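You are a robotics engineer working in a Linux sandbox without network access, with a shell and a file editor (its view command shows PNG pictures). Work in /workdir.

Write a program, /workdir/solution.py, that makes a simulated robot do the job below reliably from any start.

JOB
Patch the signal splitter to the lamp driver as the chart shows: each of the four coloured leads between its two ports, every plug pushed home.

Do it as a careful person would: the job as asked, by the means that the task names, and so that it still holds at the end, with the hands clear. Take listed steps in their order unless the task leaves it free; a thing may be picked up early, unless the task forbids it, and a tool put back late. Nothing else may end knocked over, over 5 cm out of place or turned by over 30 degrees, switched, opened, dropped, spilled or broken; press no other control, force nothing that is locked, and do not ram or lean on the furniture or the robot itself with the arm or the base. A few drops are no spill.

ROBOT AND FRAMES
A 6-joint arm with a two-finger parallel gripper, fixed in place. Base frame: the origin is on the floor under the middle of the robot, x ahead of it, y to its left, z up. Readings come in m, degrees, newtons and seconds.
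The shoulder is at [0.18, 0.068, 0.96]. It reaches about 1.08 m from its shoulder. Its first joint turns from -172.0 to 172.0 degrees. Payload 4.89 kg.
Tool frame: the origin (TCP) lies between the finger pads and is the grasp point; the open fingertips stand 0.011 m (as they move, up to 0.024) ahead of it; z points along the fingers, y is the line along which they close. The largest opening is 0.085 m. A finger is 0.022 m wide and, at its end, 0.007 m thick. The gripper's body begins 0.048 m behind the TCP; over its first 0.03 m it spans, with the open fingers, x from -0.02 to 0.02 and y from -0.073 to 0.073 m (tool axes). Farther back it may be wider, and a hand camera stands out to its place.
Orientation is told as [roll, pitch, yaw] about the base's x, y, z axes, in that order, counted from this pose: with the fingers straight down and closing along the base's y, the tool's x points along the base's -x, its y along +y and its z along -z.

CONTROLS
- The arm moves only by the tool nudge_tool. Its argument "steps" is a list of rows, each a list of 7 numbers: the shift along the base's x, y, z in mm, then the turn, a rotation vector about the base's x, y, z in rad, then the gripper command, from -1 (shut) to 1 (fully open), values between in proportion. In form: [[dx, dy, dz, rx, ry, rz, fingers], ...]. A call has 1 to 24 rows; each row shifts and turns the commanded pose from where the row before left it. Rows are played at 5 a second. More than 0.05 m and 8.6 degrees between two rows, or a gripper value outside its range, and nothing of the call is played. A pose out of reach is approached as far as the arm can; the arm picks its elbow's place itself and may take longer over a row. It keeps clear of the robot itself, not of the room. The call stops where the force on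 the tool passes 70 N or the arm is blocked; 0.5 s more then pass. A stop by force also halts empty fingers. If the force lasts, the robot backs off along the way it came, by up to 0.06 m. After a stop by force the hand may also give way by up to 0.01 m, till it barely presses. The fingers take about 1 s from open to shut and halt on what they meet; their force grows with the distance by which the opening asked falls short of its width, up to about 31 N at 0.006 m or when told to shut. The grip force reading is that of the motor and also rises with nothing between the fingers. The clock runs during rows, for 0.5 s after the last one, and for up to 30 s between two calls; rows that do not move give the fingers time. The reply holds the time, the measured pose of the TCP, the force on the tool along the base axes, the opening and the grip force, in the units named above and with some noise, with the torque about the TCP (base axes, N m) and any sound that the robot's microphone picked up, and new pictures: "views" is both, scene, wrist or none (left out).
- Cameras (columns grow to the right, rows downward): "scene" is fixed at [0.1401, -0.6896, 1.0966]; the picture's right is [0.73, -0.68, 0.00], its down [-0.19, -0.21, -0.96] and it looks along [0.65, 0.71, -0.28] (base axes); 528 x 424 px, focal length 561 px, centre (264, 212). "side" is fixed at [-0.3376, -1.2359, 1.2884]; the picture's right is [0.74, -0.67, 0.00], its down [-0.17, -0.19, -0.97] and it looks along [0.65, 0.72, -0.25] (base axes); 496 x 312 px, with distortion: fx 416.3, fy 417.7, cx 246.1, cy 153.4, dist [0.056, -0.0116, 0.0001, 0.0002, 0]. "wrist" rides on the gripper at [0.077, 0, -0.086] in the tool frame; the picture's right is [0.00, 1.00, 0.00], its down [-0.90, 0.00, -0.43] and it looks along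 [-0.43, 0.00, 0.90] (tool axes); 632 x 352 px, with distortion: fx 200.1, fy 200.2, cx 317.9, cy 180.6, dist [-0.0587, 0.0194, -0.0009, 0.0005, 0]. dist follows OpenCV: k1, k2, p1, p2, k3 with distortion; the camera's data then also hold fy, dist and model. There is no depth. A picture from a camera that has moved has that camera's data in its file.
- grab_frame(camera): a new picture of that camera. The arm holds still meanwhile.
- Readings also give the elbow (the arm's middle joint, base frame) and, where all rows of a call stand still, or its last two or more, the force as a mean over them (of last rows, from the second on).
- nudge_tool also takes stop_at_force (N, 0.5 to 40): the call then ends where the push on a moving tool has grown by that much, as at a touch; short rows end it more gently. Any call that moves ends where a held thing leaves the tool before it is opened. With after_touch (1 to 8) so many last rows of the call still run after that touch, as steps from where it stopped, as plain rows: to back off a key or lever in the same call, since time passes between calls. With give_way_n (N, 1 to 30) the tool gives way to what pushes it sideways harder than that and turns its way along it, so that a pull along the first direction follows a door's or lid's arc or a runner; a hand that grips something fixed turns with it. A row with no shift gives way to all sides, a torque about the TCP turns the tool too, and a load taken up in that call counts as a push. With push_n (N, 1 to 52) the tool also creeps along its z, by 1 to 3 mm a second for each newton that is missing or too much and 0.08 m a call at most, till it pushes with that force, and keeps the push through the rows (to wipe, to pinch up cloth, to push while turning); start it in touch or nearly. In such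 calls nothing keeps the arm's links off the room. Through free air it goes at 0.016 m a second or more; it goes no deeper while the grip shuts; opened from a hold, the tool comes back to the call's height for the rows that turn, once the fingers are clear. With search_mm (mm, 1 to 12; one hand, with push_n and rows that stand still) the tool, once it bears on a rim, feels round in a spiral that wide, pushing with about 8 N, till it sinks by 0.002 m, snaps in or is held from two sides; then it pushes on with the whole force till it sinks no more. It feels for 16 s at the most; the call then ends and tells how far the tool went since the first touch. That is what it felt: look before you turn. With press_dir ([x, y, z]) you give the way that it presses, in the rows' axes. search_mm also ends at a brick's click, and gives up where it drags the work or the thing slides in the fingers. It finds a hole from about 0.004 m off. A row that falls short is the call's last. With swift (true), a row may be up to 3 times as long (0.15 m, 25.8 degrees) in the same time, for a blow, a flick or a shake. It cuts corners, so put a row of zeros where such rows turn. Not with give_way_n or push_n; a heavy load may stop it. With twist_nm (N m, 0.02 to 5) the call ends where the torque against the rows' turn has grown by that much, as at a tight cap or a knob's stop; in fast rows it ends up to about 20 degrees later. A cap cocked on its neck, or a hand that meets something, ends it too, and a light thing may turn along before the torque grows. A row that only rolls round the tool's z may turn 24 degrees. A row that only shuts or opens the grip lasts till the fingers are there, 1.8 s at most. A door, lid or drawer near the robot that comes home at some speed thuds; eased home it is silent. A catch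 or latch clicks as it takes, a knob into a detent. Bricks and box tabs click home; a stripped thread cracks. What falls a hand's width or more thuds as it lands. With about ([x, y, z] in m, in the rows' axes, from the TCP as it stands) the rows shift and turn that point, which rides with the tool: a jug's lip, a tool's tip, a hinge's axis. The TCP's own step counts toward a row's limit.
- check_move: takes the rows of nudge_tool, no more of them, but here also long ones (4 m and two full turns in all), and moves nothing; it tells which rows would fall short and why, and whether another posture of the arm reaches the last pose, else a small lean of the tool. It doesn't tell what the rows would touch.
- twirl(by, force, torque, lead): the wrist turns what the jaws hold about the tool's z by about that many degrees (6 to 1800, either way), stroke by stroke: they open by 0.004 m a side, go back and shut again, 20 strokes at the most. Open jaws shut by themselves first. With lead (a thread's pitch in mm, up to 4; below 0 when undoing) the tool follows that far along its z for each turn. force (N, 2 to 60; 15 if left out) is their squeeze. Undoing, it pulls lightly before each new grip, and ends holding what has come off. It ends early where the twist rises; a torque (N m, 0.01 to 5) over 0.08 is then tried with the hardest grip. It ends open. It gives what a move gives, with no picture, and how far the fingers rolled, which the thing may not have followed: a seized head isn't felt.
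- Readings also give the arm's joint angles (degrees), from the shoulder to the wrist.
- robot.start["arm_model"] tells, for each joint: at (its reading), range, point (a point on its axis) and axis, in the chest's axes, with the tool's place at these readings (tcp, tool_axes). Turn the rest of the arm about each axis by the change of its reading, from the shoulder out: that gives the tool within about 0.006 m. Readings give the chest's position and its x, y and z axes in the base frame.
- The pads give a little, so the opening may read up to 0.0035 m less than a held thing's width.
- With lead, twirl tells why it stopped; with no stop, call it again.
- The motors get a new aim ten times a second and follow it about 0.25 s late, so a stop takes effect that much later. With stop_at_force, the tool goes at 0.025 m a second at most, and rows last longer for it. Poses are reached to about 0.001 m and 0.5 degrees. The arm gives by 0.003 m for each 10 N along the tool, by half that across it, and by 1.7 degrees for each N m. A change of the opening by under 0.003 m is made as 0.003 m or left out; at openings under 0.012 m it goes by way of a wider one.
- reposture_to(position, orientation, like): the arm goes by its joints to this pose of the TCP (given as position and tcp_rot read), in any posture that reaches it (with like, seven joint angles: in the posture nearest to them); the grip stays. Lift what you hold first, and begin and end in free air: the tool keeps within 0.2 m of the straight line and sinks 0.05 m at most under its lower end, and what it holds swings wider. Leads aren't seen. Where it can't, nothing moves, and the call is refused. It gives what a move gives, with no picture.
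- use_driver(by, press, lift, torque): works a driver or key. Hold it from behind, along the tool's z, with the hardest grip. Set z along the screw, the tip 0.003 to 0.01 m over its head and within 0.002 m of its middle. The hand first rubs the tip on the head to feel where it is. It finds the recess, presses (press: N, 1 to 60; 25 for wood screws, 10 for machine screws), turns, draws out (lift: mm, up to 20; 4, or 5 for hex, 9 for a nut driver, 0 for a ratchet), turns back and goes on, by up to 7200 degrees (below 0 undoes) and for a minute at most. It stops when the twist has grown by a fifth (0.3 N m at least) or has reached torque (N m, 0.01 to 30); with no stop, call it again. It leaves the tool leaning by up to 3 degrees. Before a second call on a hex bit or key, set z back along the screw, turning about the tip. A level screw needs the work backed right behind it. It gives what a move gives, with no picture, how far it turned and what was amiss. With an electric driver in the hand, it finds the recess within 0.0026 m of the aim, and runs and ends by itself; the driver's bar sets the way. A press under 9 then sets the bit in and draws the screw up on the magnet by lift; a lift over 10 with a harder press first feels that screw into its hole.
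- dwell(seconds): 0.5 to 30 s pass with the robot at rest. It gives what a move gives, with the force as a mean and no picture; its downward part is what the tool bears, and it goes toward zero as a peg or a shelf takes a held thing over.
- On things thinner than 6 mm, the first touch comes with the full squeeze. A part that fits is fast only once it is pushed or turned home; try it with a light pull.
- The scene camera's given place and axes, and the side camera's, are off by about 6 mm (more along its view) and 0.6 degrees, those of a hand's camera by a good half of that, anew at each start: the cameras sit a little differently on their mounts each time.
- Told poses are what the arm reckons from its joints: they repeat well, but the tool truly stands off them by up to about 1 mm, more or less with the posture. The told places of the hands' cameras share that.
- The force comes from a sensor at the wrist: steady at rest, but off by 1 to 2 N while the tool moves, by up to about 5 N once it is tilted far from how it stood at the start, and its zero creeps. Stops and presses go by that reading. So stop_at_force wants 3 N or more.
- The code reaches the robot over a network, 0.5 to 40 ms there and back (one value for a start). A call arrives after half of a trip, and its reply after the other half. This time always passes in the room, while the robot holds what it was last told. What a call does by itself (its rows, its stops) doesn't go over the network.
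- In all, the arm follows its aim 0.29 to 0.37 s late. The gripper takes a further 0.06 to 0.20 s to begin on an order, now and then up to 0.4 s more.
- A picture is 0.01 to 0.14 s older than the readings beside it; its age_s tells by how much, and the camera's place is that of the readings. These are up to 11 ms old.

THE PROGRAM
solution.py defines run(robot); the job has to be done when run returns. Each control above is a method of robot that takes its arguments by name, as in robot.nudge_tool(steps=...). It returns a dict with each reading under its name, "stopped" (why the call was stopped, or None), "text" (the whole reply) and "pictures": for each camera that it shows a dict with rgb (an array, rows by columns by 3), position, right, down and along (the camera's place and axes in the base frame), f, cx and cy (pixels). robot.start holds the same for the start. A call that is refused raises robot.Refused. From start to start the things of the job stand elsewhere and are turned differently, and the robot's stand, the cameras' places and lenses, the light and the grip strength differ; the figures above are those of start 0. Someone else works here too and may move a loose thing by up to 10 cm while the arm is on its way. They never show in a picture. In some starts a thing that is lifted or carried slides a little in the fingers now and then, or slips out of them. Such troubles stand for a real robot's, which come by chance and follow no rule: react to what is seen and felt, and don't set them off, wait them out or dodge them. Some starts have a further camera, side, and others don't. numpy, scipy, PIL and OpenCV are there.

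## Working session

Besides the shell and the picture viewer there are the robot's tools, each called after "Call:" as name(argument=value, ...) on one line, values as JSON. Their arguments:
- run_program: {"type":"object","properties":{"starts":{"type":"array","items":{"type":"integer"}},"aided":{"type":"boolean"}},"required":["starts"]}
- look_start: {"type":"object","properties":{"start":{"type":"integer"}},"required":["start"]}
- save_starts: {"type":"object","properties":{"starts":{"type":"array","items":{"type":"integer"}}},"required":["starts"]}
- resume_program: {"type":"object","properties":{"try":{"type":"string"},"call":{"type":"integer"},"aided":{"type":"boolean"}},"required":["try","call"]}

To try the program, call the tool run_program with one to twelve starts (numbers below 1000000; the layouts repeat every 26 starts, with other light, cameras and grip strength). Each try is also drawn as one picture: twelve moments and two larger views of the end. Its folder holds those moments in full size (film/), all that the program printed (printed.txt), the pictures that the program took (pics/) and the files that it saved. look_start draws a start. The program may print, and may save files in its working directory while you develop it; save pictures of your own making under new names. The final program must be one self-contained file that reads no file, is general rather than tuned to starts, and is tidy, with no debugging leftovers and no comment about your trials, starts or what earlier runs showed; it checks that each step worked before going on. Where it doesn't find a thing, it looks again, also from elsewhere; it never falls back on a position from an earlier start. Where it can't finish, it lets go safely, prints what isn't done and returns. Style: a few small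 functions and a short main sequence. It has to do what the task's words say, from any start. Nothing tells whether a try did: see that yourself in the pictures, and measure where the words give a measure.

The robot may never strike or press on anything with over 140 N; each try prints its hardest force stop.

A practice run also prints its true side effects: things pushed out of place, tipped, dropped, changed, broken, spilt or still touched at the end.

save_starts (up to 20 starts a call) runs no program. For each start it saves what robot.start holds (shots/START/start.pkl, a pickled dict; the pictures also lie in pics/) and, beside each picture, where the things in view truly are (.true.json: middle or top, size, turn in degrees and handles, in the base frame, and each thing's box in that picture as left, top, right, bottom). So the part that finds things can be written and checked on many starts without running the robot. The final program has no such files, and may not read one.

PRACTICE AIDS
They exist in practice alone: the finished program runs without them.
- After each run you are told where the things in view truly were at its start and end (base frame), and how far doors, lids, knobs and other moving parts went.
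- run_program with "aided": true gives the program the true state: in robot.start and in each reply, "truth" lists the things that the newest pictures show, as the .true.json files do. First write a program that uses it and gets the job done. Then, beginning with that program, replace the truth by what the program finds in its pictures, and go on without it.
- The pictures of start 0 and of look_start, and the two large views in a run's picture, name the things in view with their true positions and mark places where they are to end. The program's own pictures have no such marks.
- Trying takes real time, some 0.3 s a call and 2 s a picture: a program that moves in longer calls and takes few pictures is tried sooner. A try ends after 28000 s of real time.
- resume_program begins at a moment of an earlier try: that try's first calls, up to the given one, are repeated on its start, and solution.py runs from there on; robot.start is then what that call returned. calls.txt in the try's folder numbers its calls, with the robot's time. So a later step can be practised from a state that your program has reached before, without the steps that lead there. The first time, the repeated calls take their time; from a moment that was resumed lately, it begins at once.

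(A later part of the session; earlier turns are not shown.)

View /workdir/v/sc0.png

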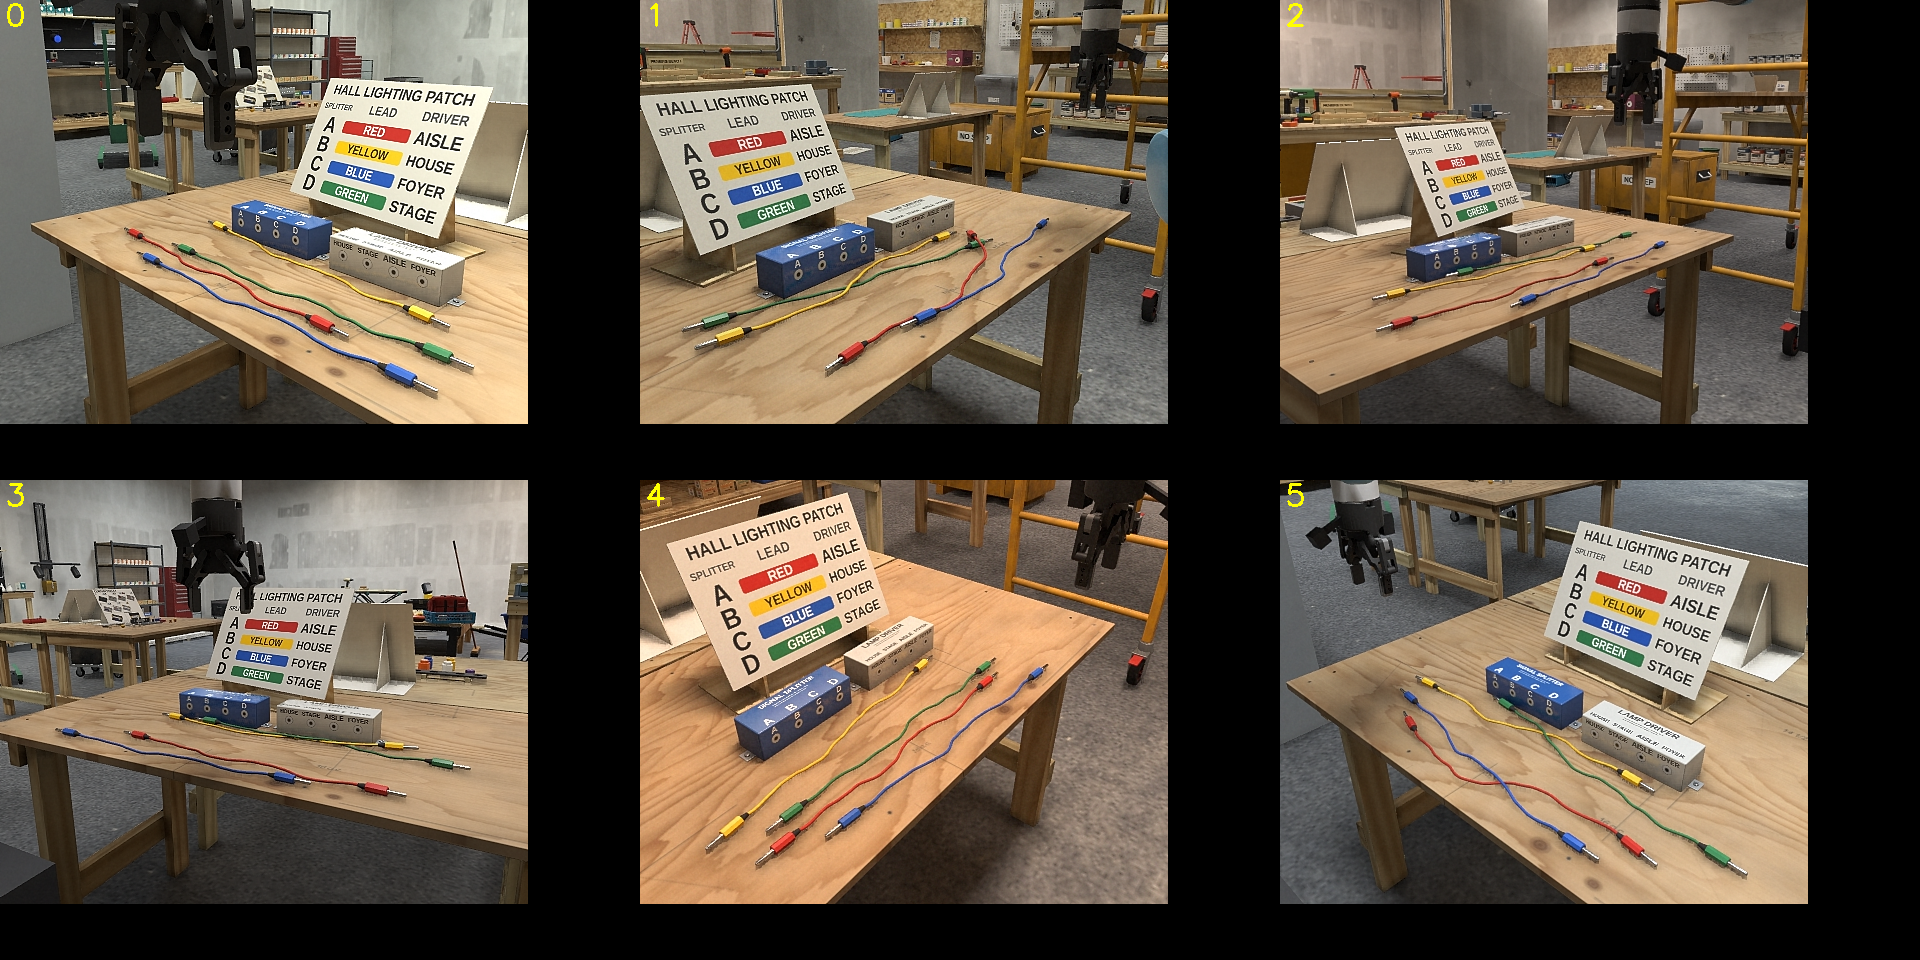

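View /workdir/v/sc6.png

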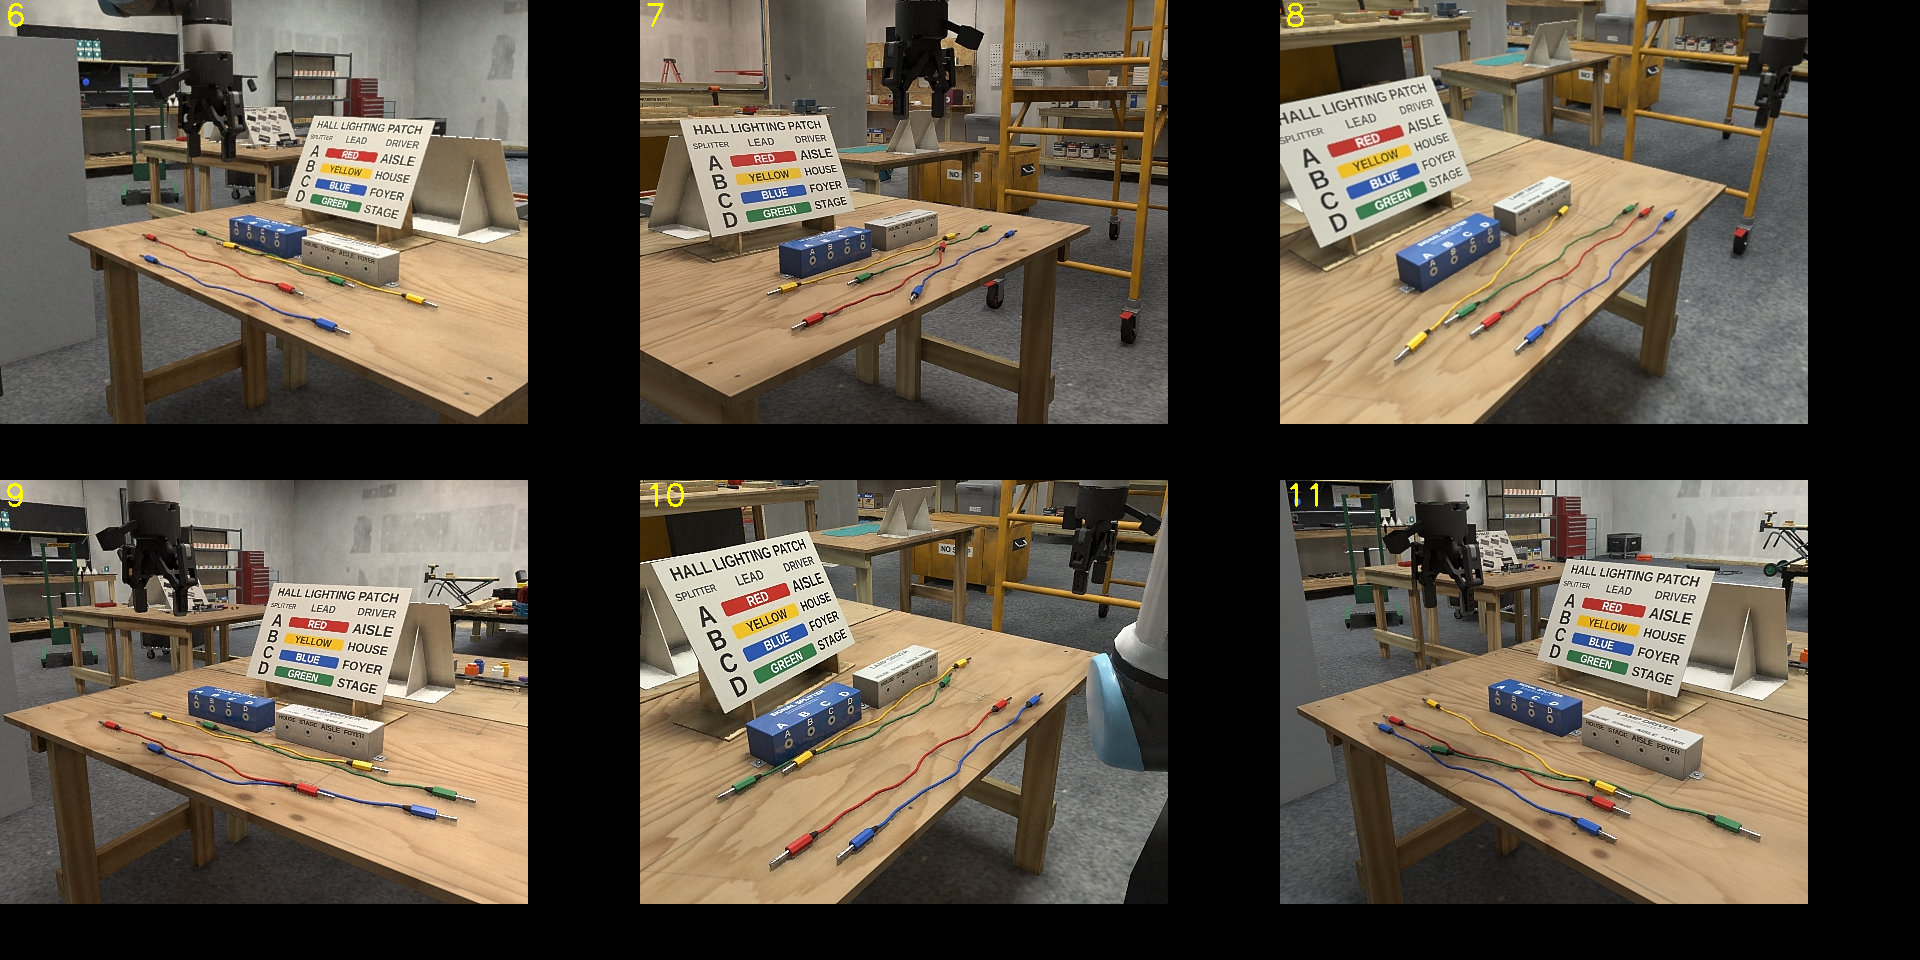

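View /workdir/v/sc12.png

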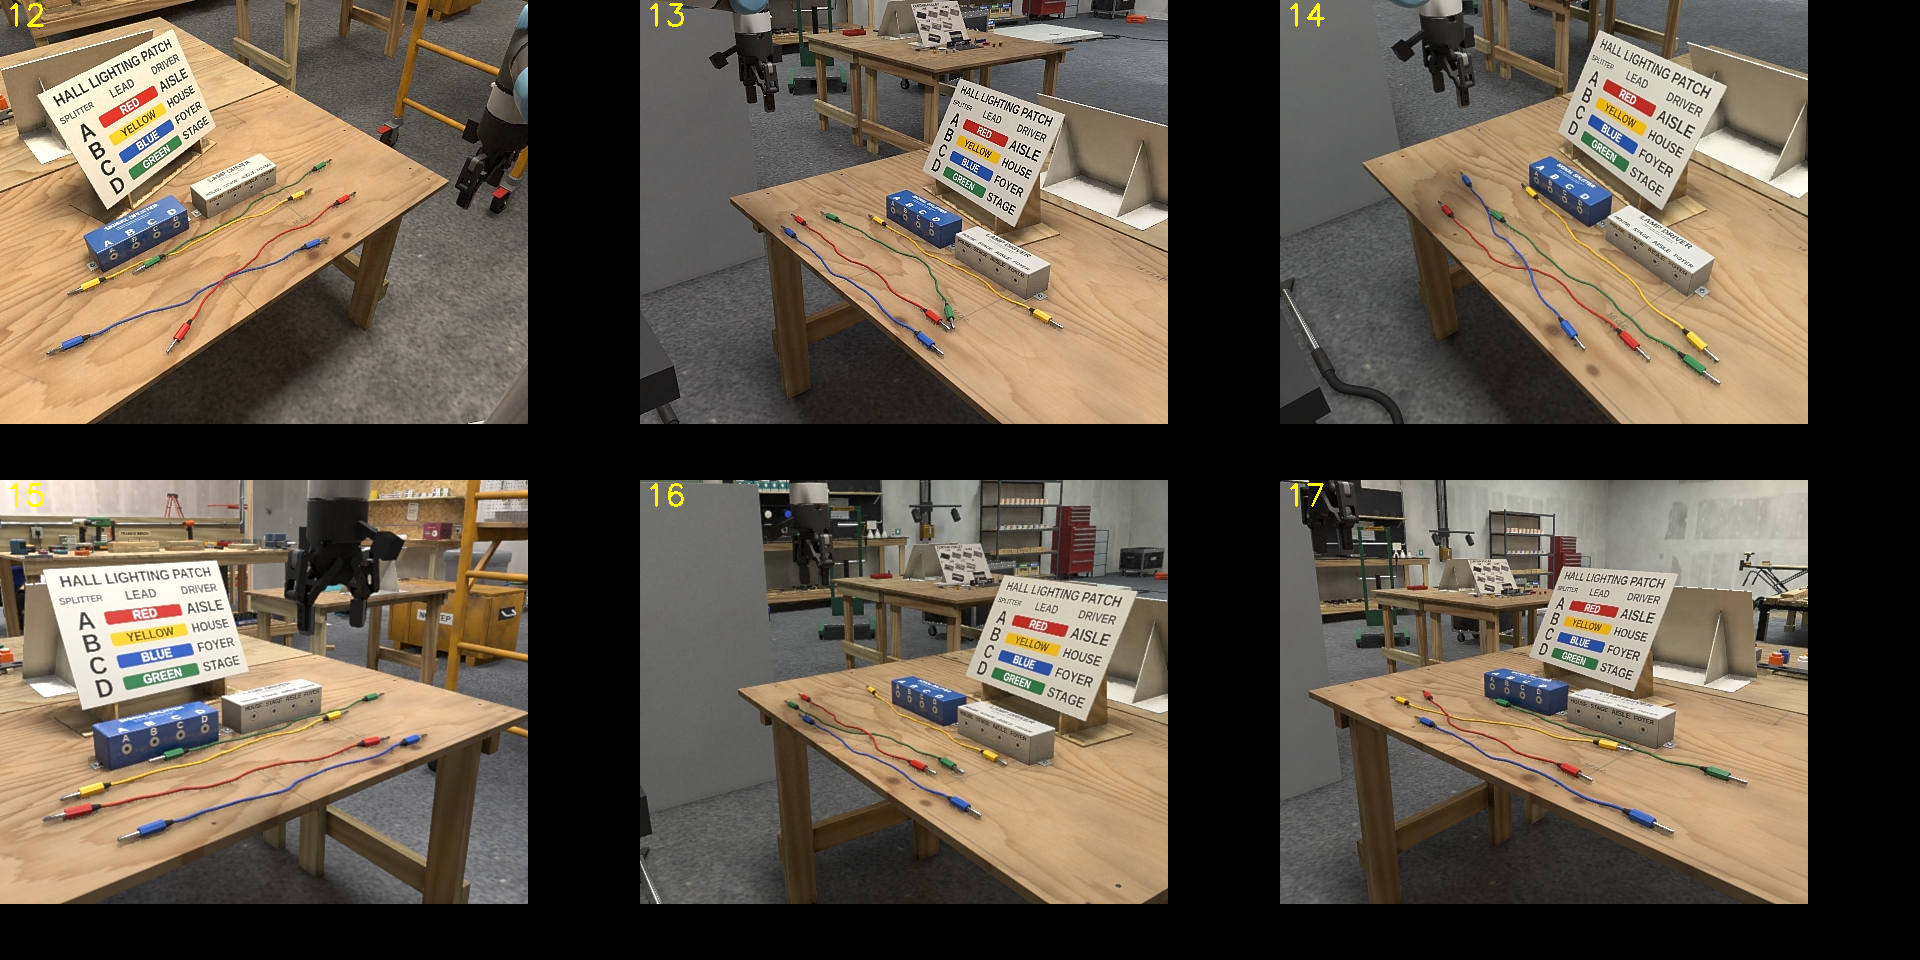

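View /workdir/v/sc18.png

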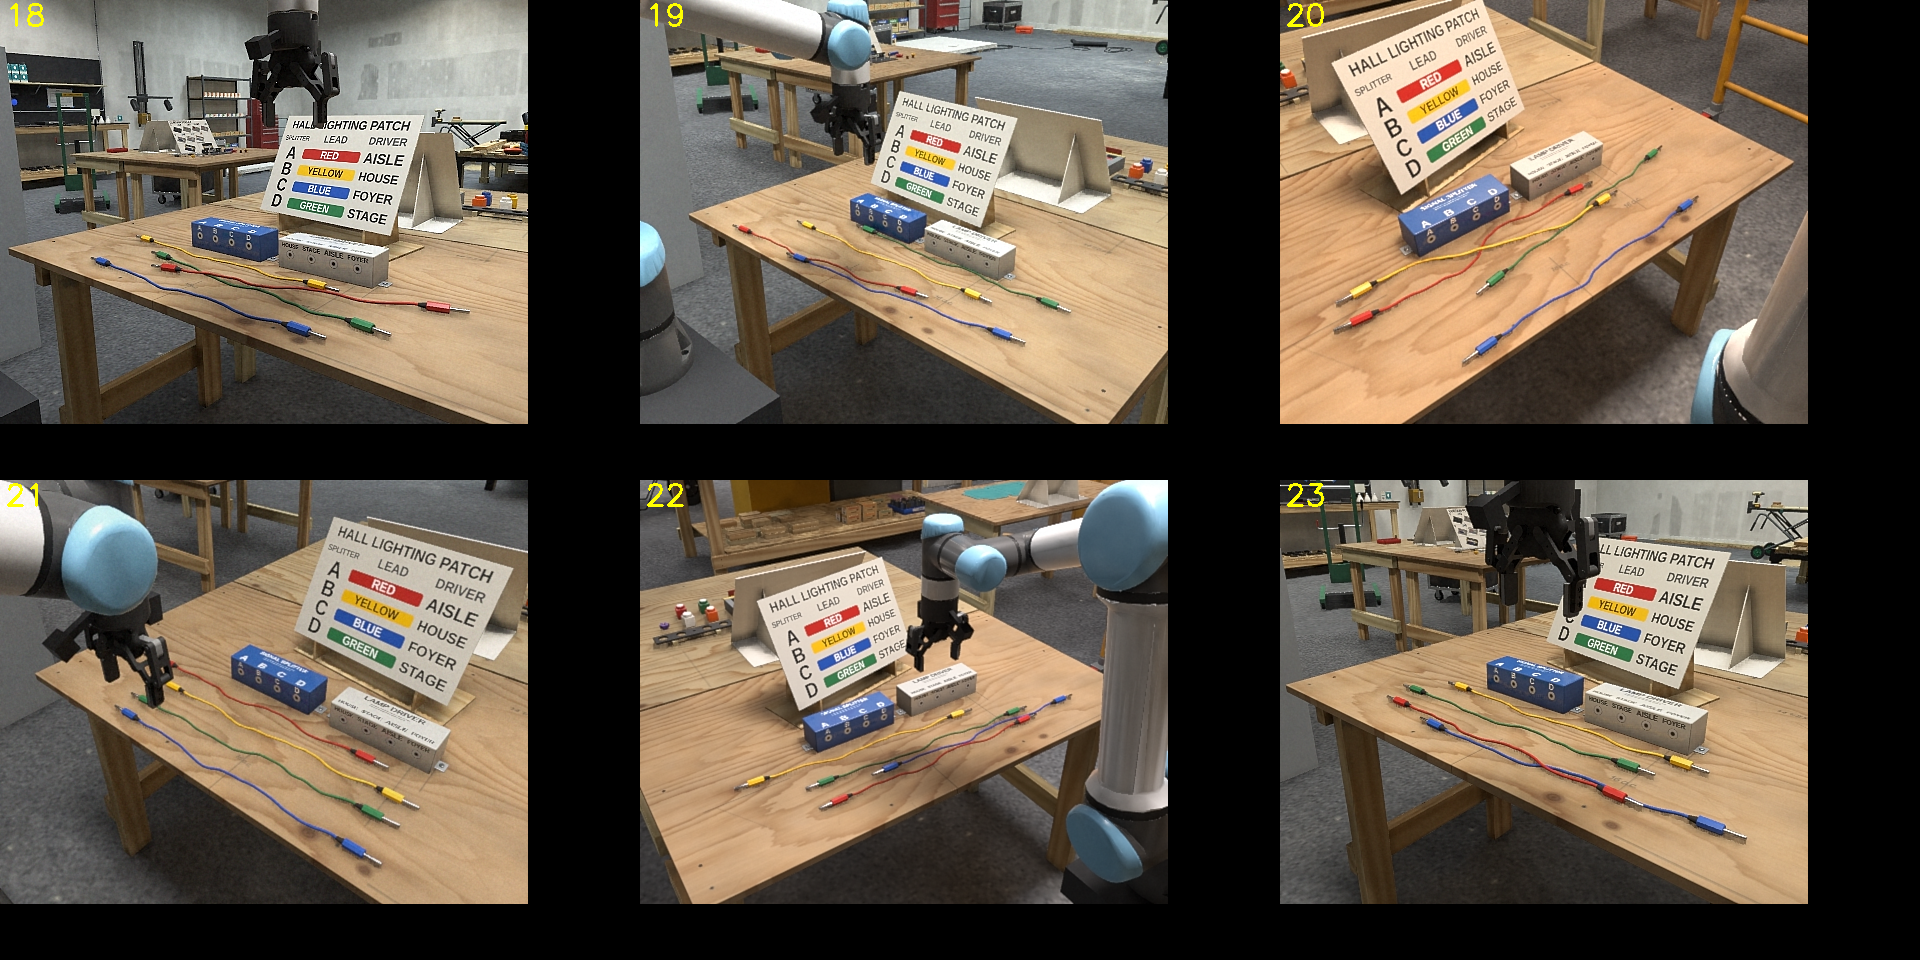

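View /workdir/v/sc24.png

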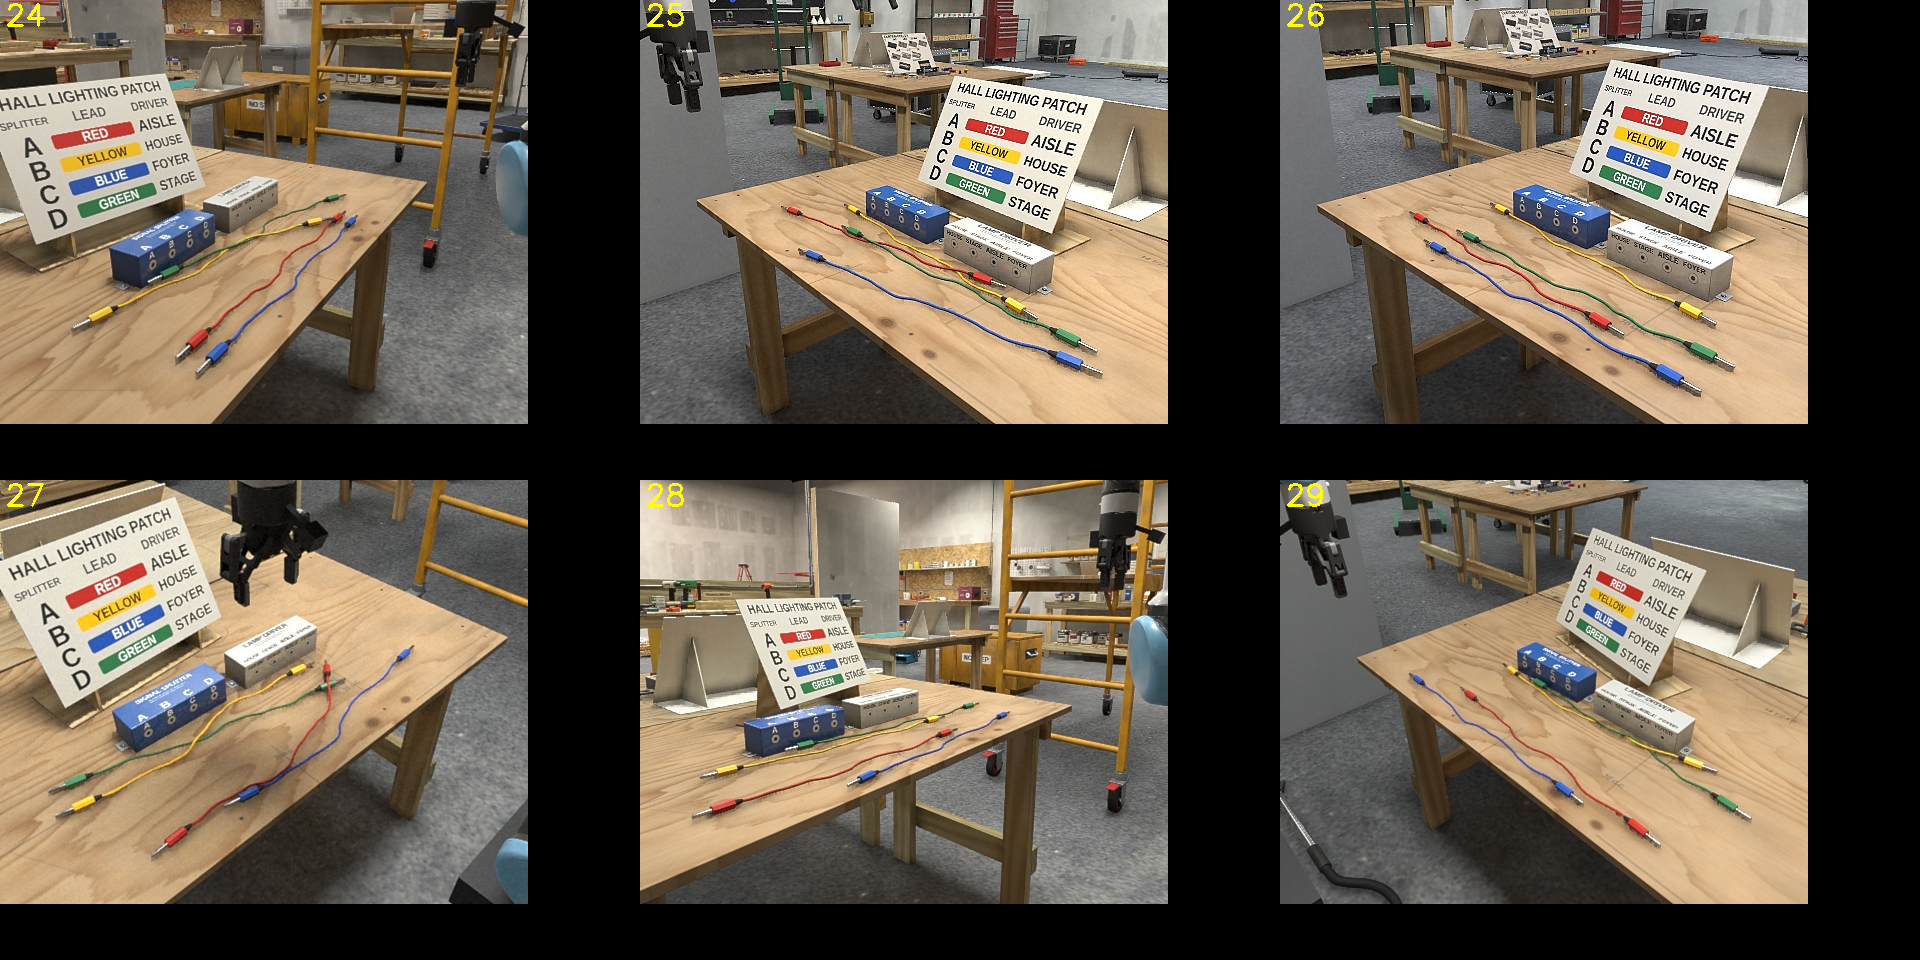

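```bash
cd /workdir; cat > m.py <<'E'
import pickle, numpy as np, cv2, json
for i in range(26):
    t=json.load(open(f'shots/{i}/pics/000_side.true.json'))['things']
    print(i, ' | '.join(f"{x['name'][0]} {x['centre'][0]:.3f} {x['centre'][1]:.3f} {x['centre'][2]:.3f} {x['yaw']:.0f}" + ('' if x['tilt']==90 else f" t{x['tilt']}") for x in t if 'plug' in x['name']), set(x['name'] for x in t if 'plug' not in x['name'] and 'lead' not in x['name']))
ims=[]
for i,(x,y) in {0:(200,170),10:(70,150),15:(60,170),26:(200,160)}.items():
    im=cv2.imread(f'shots/{i}/pics/000_scene.png')[y:y+200,x:x+300]
    ims.append(cv2.resize(im,None,fx=3,fy=3,interpolation=cv2.INTER_CUBIC))
cv2.imwrite('v/a.png',np.vstack([np.hstack(ims[:2]),np.hstack(ims[2:])]))
ims=[cv2.imread(f'shots/{i}/pics/000_wrist.png') for i in (11,18,22,2)]
cv2.imwrite('v/b.png',np.vstack([np.hstack(ims[:2]),np.hstack(ims[2:])]))
E
python3 m.py
```

```text
0 b 0.656 0.177 0.728 1 | b 0.662 -0.373 0.728 -179 | r 0.712 0.326 0.728 -2 | r 0.691 -0.224 0.728 178 | g 0.732 0.173 0.728 1 | g 0.738 -0.377 0.728 -179 | y 0.873 0.243 0.728 -6 | y 0.817 -0.304 0.728 174 set()
1 b 0.503 0.216 0.728 -9 | b 0.563 -0.324 0.728 -173 | r 0.515 0.357 0.728 4 | r 0.647 -0.149 0.730 -135 t80 | g 0.732 0.419 0.728 -12 | g 0.605 -0.115 0.728 166 | y 0.677 0.433 0.728 -10 | y 0.687 -0.108 0.728 173 set()
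2 b 0.627 0.243 0.728 4 | b 0.668 -0.306 0.728 -176 | r 0.705 0.472 0.728 -2 | r 0.684 -0.077 0.728 178 | g 0.856 0.210 0.728 -6 | g 0.795 -0.337 0.728 174 | y 0.842 0.396 0.728 -7 | y 0.780 -0.151 0.728 173 set()
3 b 0.596 0.285 0.728 -1 | b 0.586 -0.265 0.728 179 | r 0.651 0.132 0.728 -4 | r 0.611 -0.416 0.728 176 | g 0.810 0.053 0.728 -4 | g 0.772 -0.495 0.728 175 | y 0.803 0.150 0.728 -8 | y 0.828 -0.395 0.728 -167 set()
4 b 0.663 0.156 0.728 -3 | b 0.631 -0.394 0.728 177 | r 0.705 0.250 0.728 -1 | r 0.697 -0.300 0.728 179 | g 0.740 0.204 0.728 -1 | g 0.731 -0.346 0.728 179 | y 0.787 0.279 0.728 6 | y 0.842 -0.268 0.728 -174 set()
5 b 0.588 0.198 0.728 -8 | b 0.505 -0.343 0.728 179 | r 0.531 0.117 0.728 -18 | r 0.559 -0.413 0.728 172 | g 0.707 0.026 0.728 -7 | g 0.628 -0.516 0.728 176 | y 0.652 0.219 0.728 3 | y 0.688 -0.324 0.728 177 set()
6 b 0.620 0.223 0.728 2 | b 0.644 -0.327 0.728 -178 | r 0.725 0.402 0.728 -1 | r 0.719 -0.148 0.728 179 | g 0.860 0.363 0.728 -4 | g 0.826 -0.184 0.728 178 | y 0.829 0.196 0.728 9 t89 | y 0.855 -0.353 0.728 177 set()
7 b 0.625 0.132 0.728 24 | b 0.711 -0.407 0.728 -177 | r 0.680 0.350 0.728 3 | r 0.778 -0.182 0.728 -150 | g 0.764 0.134 0.728 3 | g 0.795 -0.415 0.728 -177 | y 0.836 0.269 0.728 -2 | y 0.818 -0.280 0.728 178 set()
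8 b 0.628 0.270 0.728 0 | b 0.633 -0.280 0.728 -180 | r 0.709 0.287 0.728 -2 | r 0.689 -0.263 0.728 178 | g 0.762 0.294 0.728 -4 | g 0.729 -0.255 0.728 176 | y 0.766 0.398 0.728 9 | y 0.856 -0.145 0.728 -171 set()
9 b 0.610 0.127 0.728 -6 | b 0.691 -0.407 0.728 -171 | r 0.642 0.318 0.728 1 | r 0.645 -0.230 0.728 -175 t89 | g 0.778 0.137 0.728 -5 | g 0.769 -0.413 0.728 -177 | y 0.755 0.289 0.728 3 | y 0.789 -0.258 0.728 -174 set()
10 b 0.483 0.206 0.728 -1 | b 0.477 -0.344 0.728 179 | r 0.543 0.265 0.728 -2 | r 0.523 -0.285 0.728 178 | g 0.717 0.221 0.728 -4 | g 0.681 -0.319 0.728 -166 | y 0.696 0.115 0.728 3 | y 0.708 -0.434 0.728 179 set()
11 b 0.651 0.334 0.728 0 | b 0.652 -0.216 0.728 180 | r 0.687 0.353 0.728 3 | r 0.716 -0.196 0.728 -177 | g 0.661 0.164 0.728 16 | g 0.790 -0.366 0.728 -180 | y 0.804 0.373 0.728 -4 | y 0.756 -0.173 0.728 -177 t89 set()
12 b 0.794 0.320 0.728 -11 | b 0.695 -0.221 0.728 169 | r 0.681 0.150 0.728 24 | r 0.760 -0.388 0.728 179 | g 0.877 0.108 0.728 2 | g 0.899 -0.442 0.728 -178 | y 0.903 0.238 0.728 -6 | y 0.843 -0.309 0.728 174 set()
13 b 0.569 0.211 0.728 0 | b 0.568 -0.339 0.728 180 | r 0.622 0.258 0.728 1 | r 0.626 -0.292 0.728 178 | g 0.697 0.226 0.728 10 | g 0.654 -0.300 0.728 149 | y 0.784 0.133 0.728 1 | y 0.797 -0.417 0.728 -179 set()
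14 b 0.657 0.211 0.728 -12 | b 0.541 -0.326 0.728 171 | r 0.553 0.130 0.728 -4 | r 0.606 -0.408 0.728 177 | g 0.632 0.041 0.728 2 | g 0.654 -0.508 0.728 -178 | y 0.751 0.065 0.728 -6 | y 0.693 -0.482 0.728 174 set()
15 b 0.655 0.234 0.728 -2 | b 0.638 -0.315 0.728 178 | r 0.761 0.296 0.728 -9 | r 0.679 -0.248 0.728 171 | g 0.853 0.093 0.728 1 | g 0.863 -0.457 0.728 -179 | y 0.811 0.258 0.728 1 | y 0.824 -0.292 0.728 -179 set()
16 b 0.580 0.142 0.728 3 | b 0.606 -0.407 0.728 -177 | r 0.649 0.307 0.728 0 | r 0.641 -0.241 0.728 -174 | g 0.596 0.267 0.728 4 | g 0.691 -0.267 0.728 178 | y 0.828 0.260 0.728 -13 | y 0.782 -0.287 0.728 177 set()
17 b 0.701 0.187 0.728 -2 | b 0.680 -0.362 0.728 178 | r 0.815 0.340 0.728 -20 | r 0.729 -0.196 0.728 174 | g 0.901 0.165 0.728 -2 | g 0.888 -0.385 0.728 178 | y 0.745 0.352 0.728 0 | y 0.864 -0.182 0.728 -168 set()
18 b 0.553 0.303 0.728 -2 | b 0.539 -0.247 0.728 178 | r 0.610 0.150 0.728 12 t89 | r 0.744 -0.384 0.728 -166 | g 0.663 0.230 0.728 -5 | g 0.606 -0.317 0.728 174 | y 0.733 0.380 0.728 -2 | y 0.711 -0.169 0.728 178 set()
19 b 0.529 0.218 0.728 7 | b 0.602 -0.327 0.728 -173 | r 0.529 0.455 0.728 6 | r 0.597 -0.091 0.728 -169 | g 0.752 0.209 0.728 1 | g 0.758 -0.341 0.728 -179 | y 0.660 0.349 0.728 2 | y 0.679 -0.201 0.728 -178 set()
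20 b 0.568 0.165 0.728 3 | b 0.594 -0.384 0.728 -177 | r 0.750 0.302 0.728 -6 | r 0.783 -0.237 0.728 175 | g 0.677 0.071 0.728 10 | g 0.771 -0.471 0.728 -170 | y 0.809 0.276 0.728 2 | y 0.720 -0.259 0.728 -177 t89 set()
21 b 0.679 0.372 0.728 1 | b 0.690 -0.178 0.728 -179 | r 0.866 0.458 0.728 1 | r 0.881 -0.092 0.728 -179 | g 0.732 0.381 0.728 4 | g 0.770 -0.167 0.728 -176 | y 0.806 0.373 0.728 2 | y 0.826 -0.176 0.728 -178 set()
22 b 0.624 0.193 0.728 -2 | b 0.607 -0.357 0.728 178 | r 0.594 0.341 0.728 0 | r 0.593 -0.209 0.728 180 | g 0.664 0.336 0.728 -3 | g 0.635 -0.213 0.728 177 | y 0.750 0.464 0.728 -5 | y 0.706 -0.084 0.728 175 {'patch chart'}
23 b 0.613 0.231 0.728 -2 | b 0.648 -0.317 0.728 -177 | r 0.639 0.373 0.728 1 | r 0.628 -0.176 0.728 179 | g 0.704 0.403 0.728 1 | g 0.716 -0.147 0.728 -179 | y 0.781 0.340 0.728 0 | y 0.780 -0.210 0.728 180 set()
24 b 0.552 0.287 0.728 1 | b 0.564 -0.263 0.728 -179 | r 0.594 0.277 0.728 1 | r 0.600 -0.273 0.728 178 | g 0.760 0.143 0.728 -10 | g 0.658 -0.389 0.728 156 | y 0.762 0.303 0.728 -9 | y 0.631 -0.221 0.728 148 set()
25 b 0.698 0.132 0.728 12 | b 0.810 -0.407 0.728 -168 | r 0.786 0.371 0.728 11 | r 0.893 -0.168 0.728 -168 t89 | g 0.830 0.175 0.728 2 | g 0.855 -0.375 0.728 -177 | y 0.907 0.282 0.728 -5 | y 0.864 -0.266 0.728 175 set()
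```

View /workdir/v/a.png

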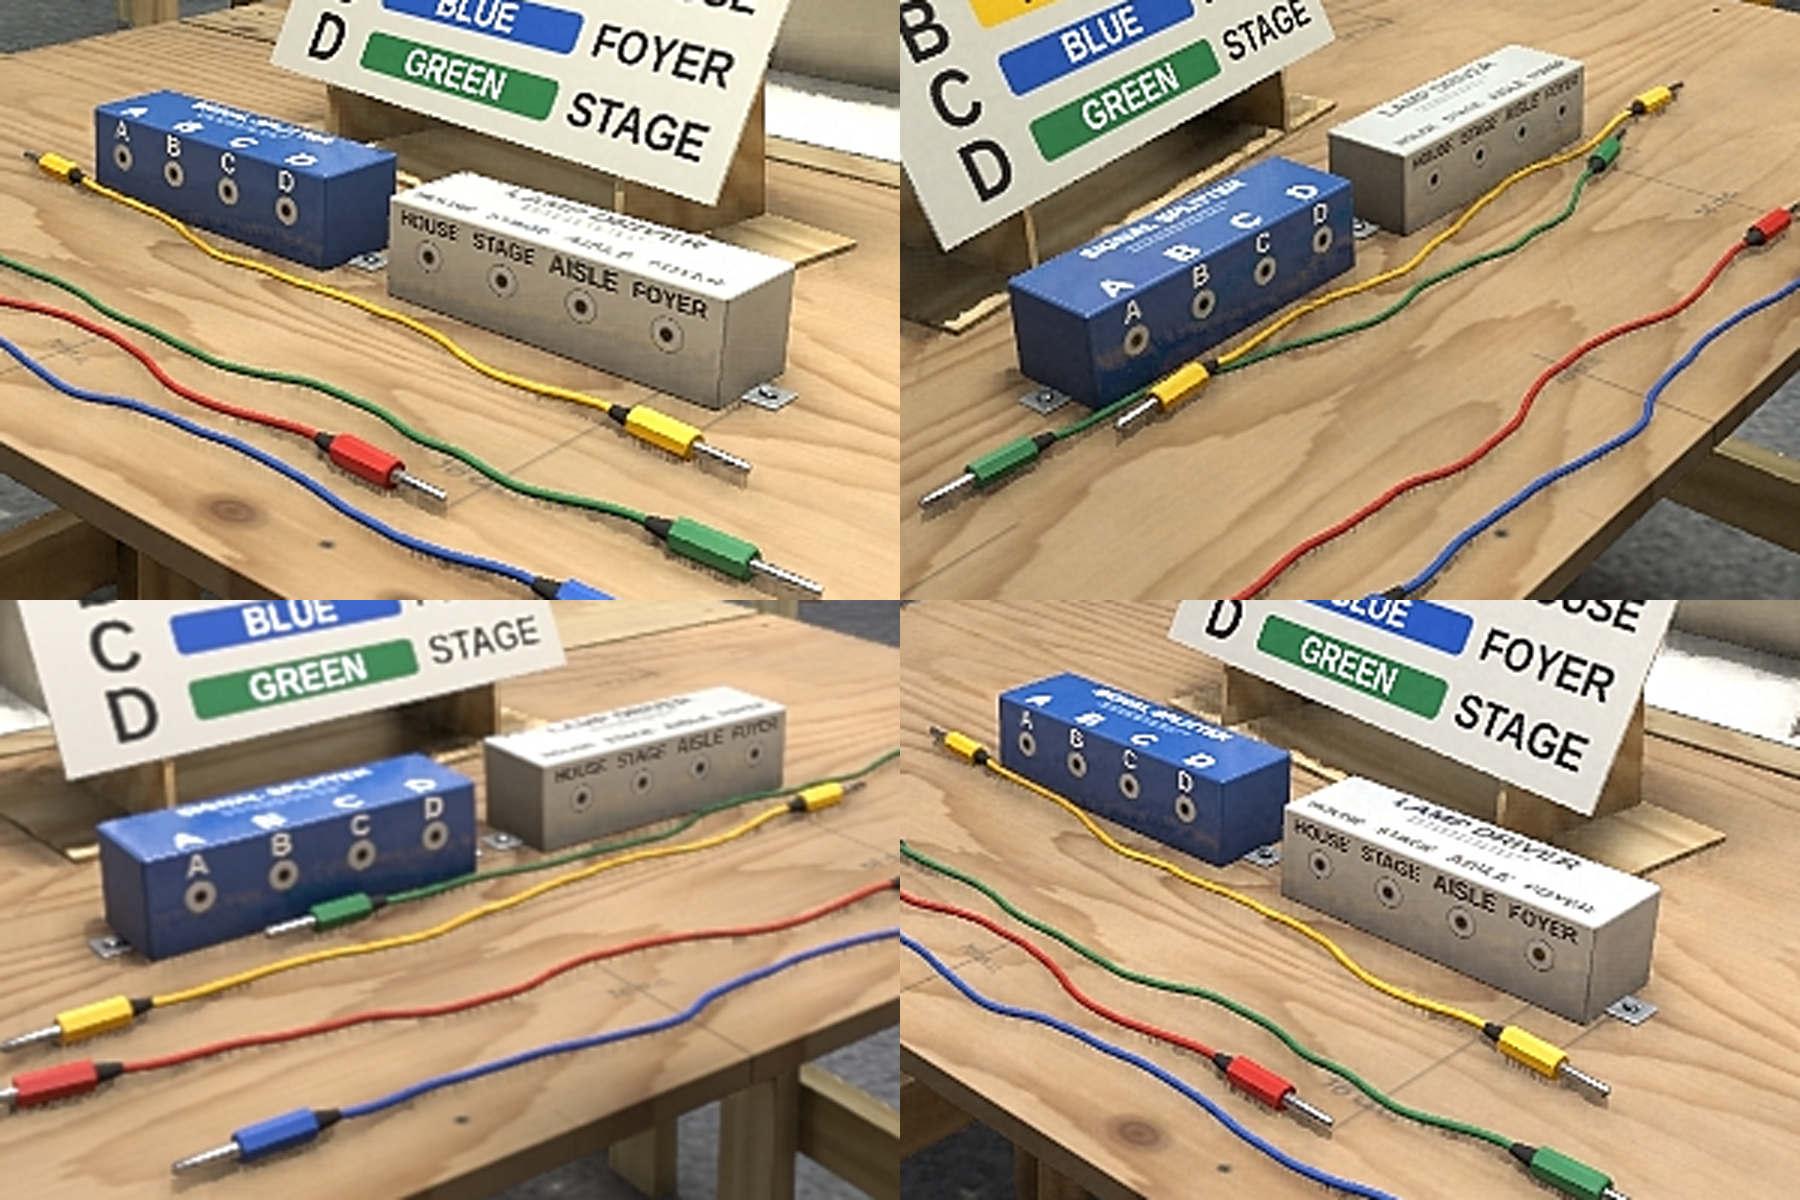

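View /workdir/v/b.png

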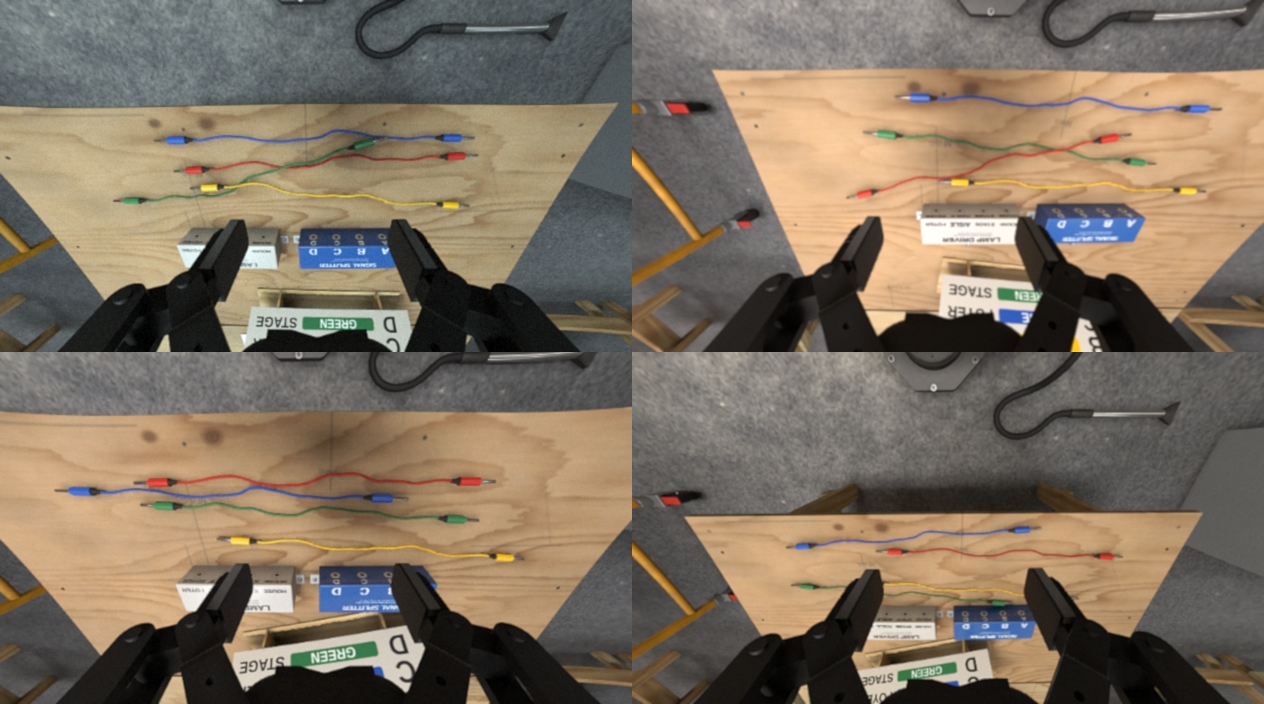

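```bash
cd /workdir; cat > m.py <<'E'
import pickle, numpy as np, cv2, json
s=pickle.load(open('shots/0/start.pkl','rb'))
c=s['pictures']['scene']
def ray(u,v): return c['along']+c['right']*(u-c['cx'])/c['f']+c['down']*(v-c['cy'])/c['f']
def hit(u,v,k,val):
    d=ray(200+u/3,170+v/3); return c['position']+d*(val-c['position'][k])/d[k]
for n,p in dict(sl=(97,180),sr=(322,268),dl=(388,293),dr=(718,408),drb=(785,372)).items(): print(n,hit(*p,2,.72))
X=hit(718,408,2,.72)[0]
for p in [(123,157),(174,173),(227,191),(287,211),(428,257),(501,280),(580,305),(666,334),(724,303)]: print(hit(*p,0,X))
print(open('shots/22/pics/000_side.true.json').read()[-400:])
E
python3 m.py; grep -l chart shots/*/pics/*true.json; python3 -c "
import json
for x in json.load(open('/workdir/shots/22/pics/000_side.true.json'))['things']:
    if 'chart' in x['name']: print(x)"
```

```text
sl [0.87245633 0.20427679 0.72      ]
sr [ 0.86270371 -0.02608413  0.72      ]
dl [ 0.86132121 -0.08111743  0.72      ]
dr [ 0.86596575 -0.29747328  0.72      ]
drb [ 0.9313237  -0.29857771  0.72      ]
[0.86596575 0.16733886 0.74718224]
[0.86596575 0.11425842 0.74800091]
[0.86596575 0.06257819 0.74785406]
[0.86596575 0.00793132 0.74794922]
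[ 0.86596575 -0.10653274  0.74876167]
[ 0.86596575 -0.15916961  0.74961637]
[ 0.86596575 -0.21180058  0.75040886]
[ 0.86596575 -0.26464399  0.75023454]
[ 0.86596575 -0.29529597  0.77665639]
oot_top_z": [0.719, 0.736], "box": [149, 203, 170, 210]}, {"name": "yellow plug", "centre": [0.706, -0.084, 0.728], "size": [0.016, 0.016, 0.08], "yaw": 175.0, "tilt": 90, "foot_top_z": [0.719, 0.736], "box": [263, 174, 277, 179]}, {"name": "patch chart", "centre": [1.0, 0.098, 0.877], "size": [0.42, 0.152, 0.314], "yaw": -76.0, "tilt": 0, "foot_top_z": [0.72, 1.034], "box": [154, 99, 236, 188]}]}
shots/22/pics/000_scene.true.json
shots/22/pics/000_side.true.json
shots/22/pics/000_wrist.true.json
{'name': 'patch chart', 'centre': [1.0, 0.098, 0.877], 'size': [0.42, 0.152, 0.314], 'yaw': -76.0, 'tilt': 0, 'foot_top_z': [0.72, 1.034], 'box': [154, 99, 236, 188]}
```

```bash
cd /workdir; mkdir -p dev; cat > dev/base.py <<'E'
import numpy as np, cv2, pickle, time
from scipy.spatial.transform import Rotation as Rot
R0=np.diag([-1.,1,-1])
def ori(yaw=0,lean=0):
    return Rot.from_euler('z',yaw,degrees=True).as_matrix()@Rot.from_euler('y',-lean,degrees=True).as_matrix()@R0
class Arm:
    def __init__(s,robot):
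        s.r=robot; s.last=robot.start; s.grip=1.0; s.log=[]
    @property
    def p(s): return np.array(s.last['position'])
    @property
    def R(s): return Rot.from_euler('xyz',s.last['tcp_rot'],degrees=True).as_matrix()@R0
    def call(s,rows,tag='',**k):
        t=time.time()
        s.last=s.r.nudge_tool(steps=[[float(x) for x in r] for r in rows],**k)
        L=s.last
        print(tag,L['t'],L['position'],L['tcp_rot'],'F',L['ft_force'],'M',L['moment'],L['grip_width'],L['gripper_force'],L['stopped'],'rt %.1f'%(time.time()-t))
        if L.get('pictures'):
            s.log.append((tag,{k:v for k,v in L.items()}))
        return L
    def move(s,p,R=None,step=40,ang=7,tag='',hold=0,**k):
        R=s.R if R is None else R
        d=(np.array(p)-s.p)*1000; w=Rot.from_matrix(R@s.R.T).as_rotvec()
        n=int(max(1,np.ceil(np.linalg.norm(d)/step),np.ceil(np.degrees(np.linalg.norm(w))/ang)))
        rows=[[*(d/n),*(w/n),s.grip]]*n+[[0]*6+[s.grip]]*hold
        while len(rows)>24:
            s.call(rows[:24],tag); rows=rows[24:]
        return s.call(rows,tag,**k)
    def fingers(s,w,**k):
        s.grip=max(-1,w/0.0425-1)
        return s.call([[0]*6+[s.grip]]*3,'grip',**k)
    def save(s): pickle.dump(s.log,open('log.pkl','wb'))
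E
cat dev/base.py - > solution.py <<'E'
def run(robot):
    a=Arm(robot)
    try:
        W=dict(views='wrist',hold=1)
        a.move([.62,0,1.0],ori(),tag='over',**W)
        print(a.last['text']); print(a.last.keys())
        a.move([.66,0,1.0],ori(0,40),tag='chart',**W)
        a.move([.76,0.09,.86],ori(0,30),tag='spl',**W)
        a.move([.80,0.09,.80],ori(0,20),tag='spl2',**W)
        a.move([.80,-.18,.80],ori(0,20),tag='drv2',**W)
        a.move([.76,-.18,.86],ori(0,30),tag='drv',**W)
        a.move([.817,-.295,.86],ori(-96,0),tag='abv',**W)
        a.fingers(.035)
        a.move([.818,-.295,.78],ori(-96,0),tag='abv2',**W)
        a.move([.818,-.295,.72],ori(-96,0),tag='down',step=10,stop_at_force=4,views='both')
        print(a.last['text'])
        a.move(a.p+[0,0,.004],tag='up',**W)
        a.fingers(0,views='both')
        print(a.last['text'])
        a.move(a.p+[0,0,.05],tag='lift',**W)
        a.move([.78,-.107,.80],ori(0,0),tag='carry',views='both')
        a.move([.80,-.107,.755],ori(0,0),tag='pre',views='both',hold=2)
    finally: a.save()
E
```

```text
(no output)
```

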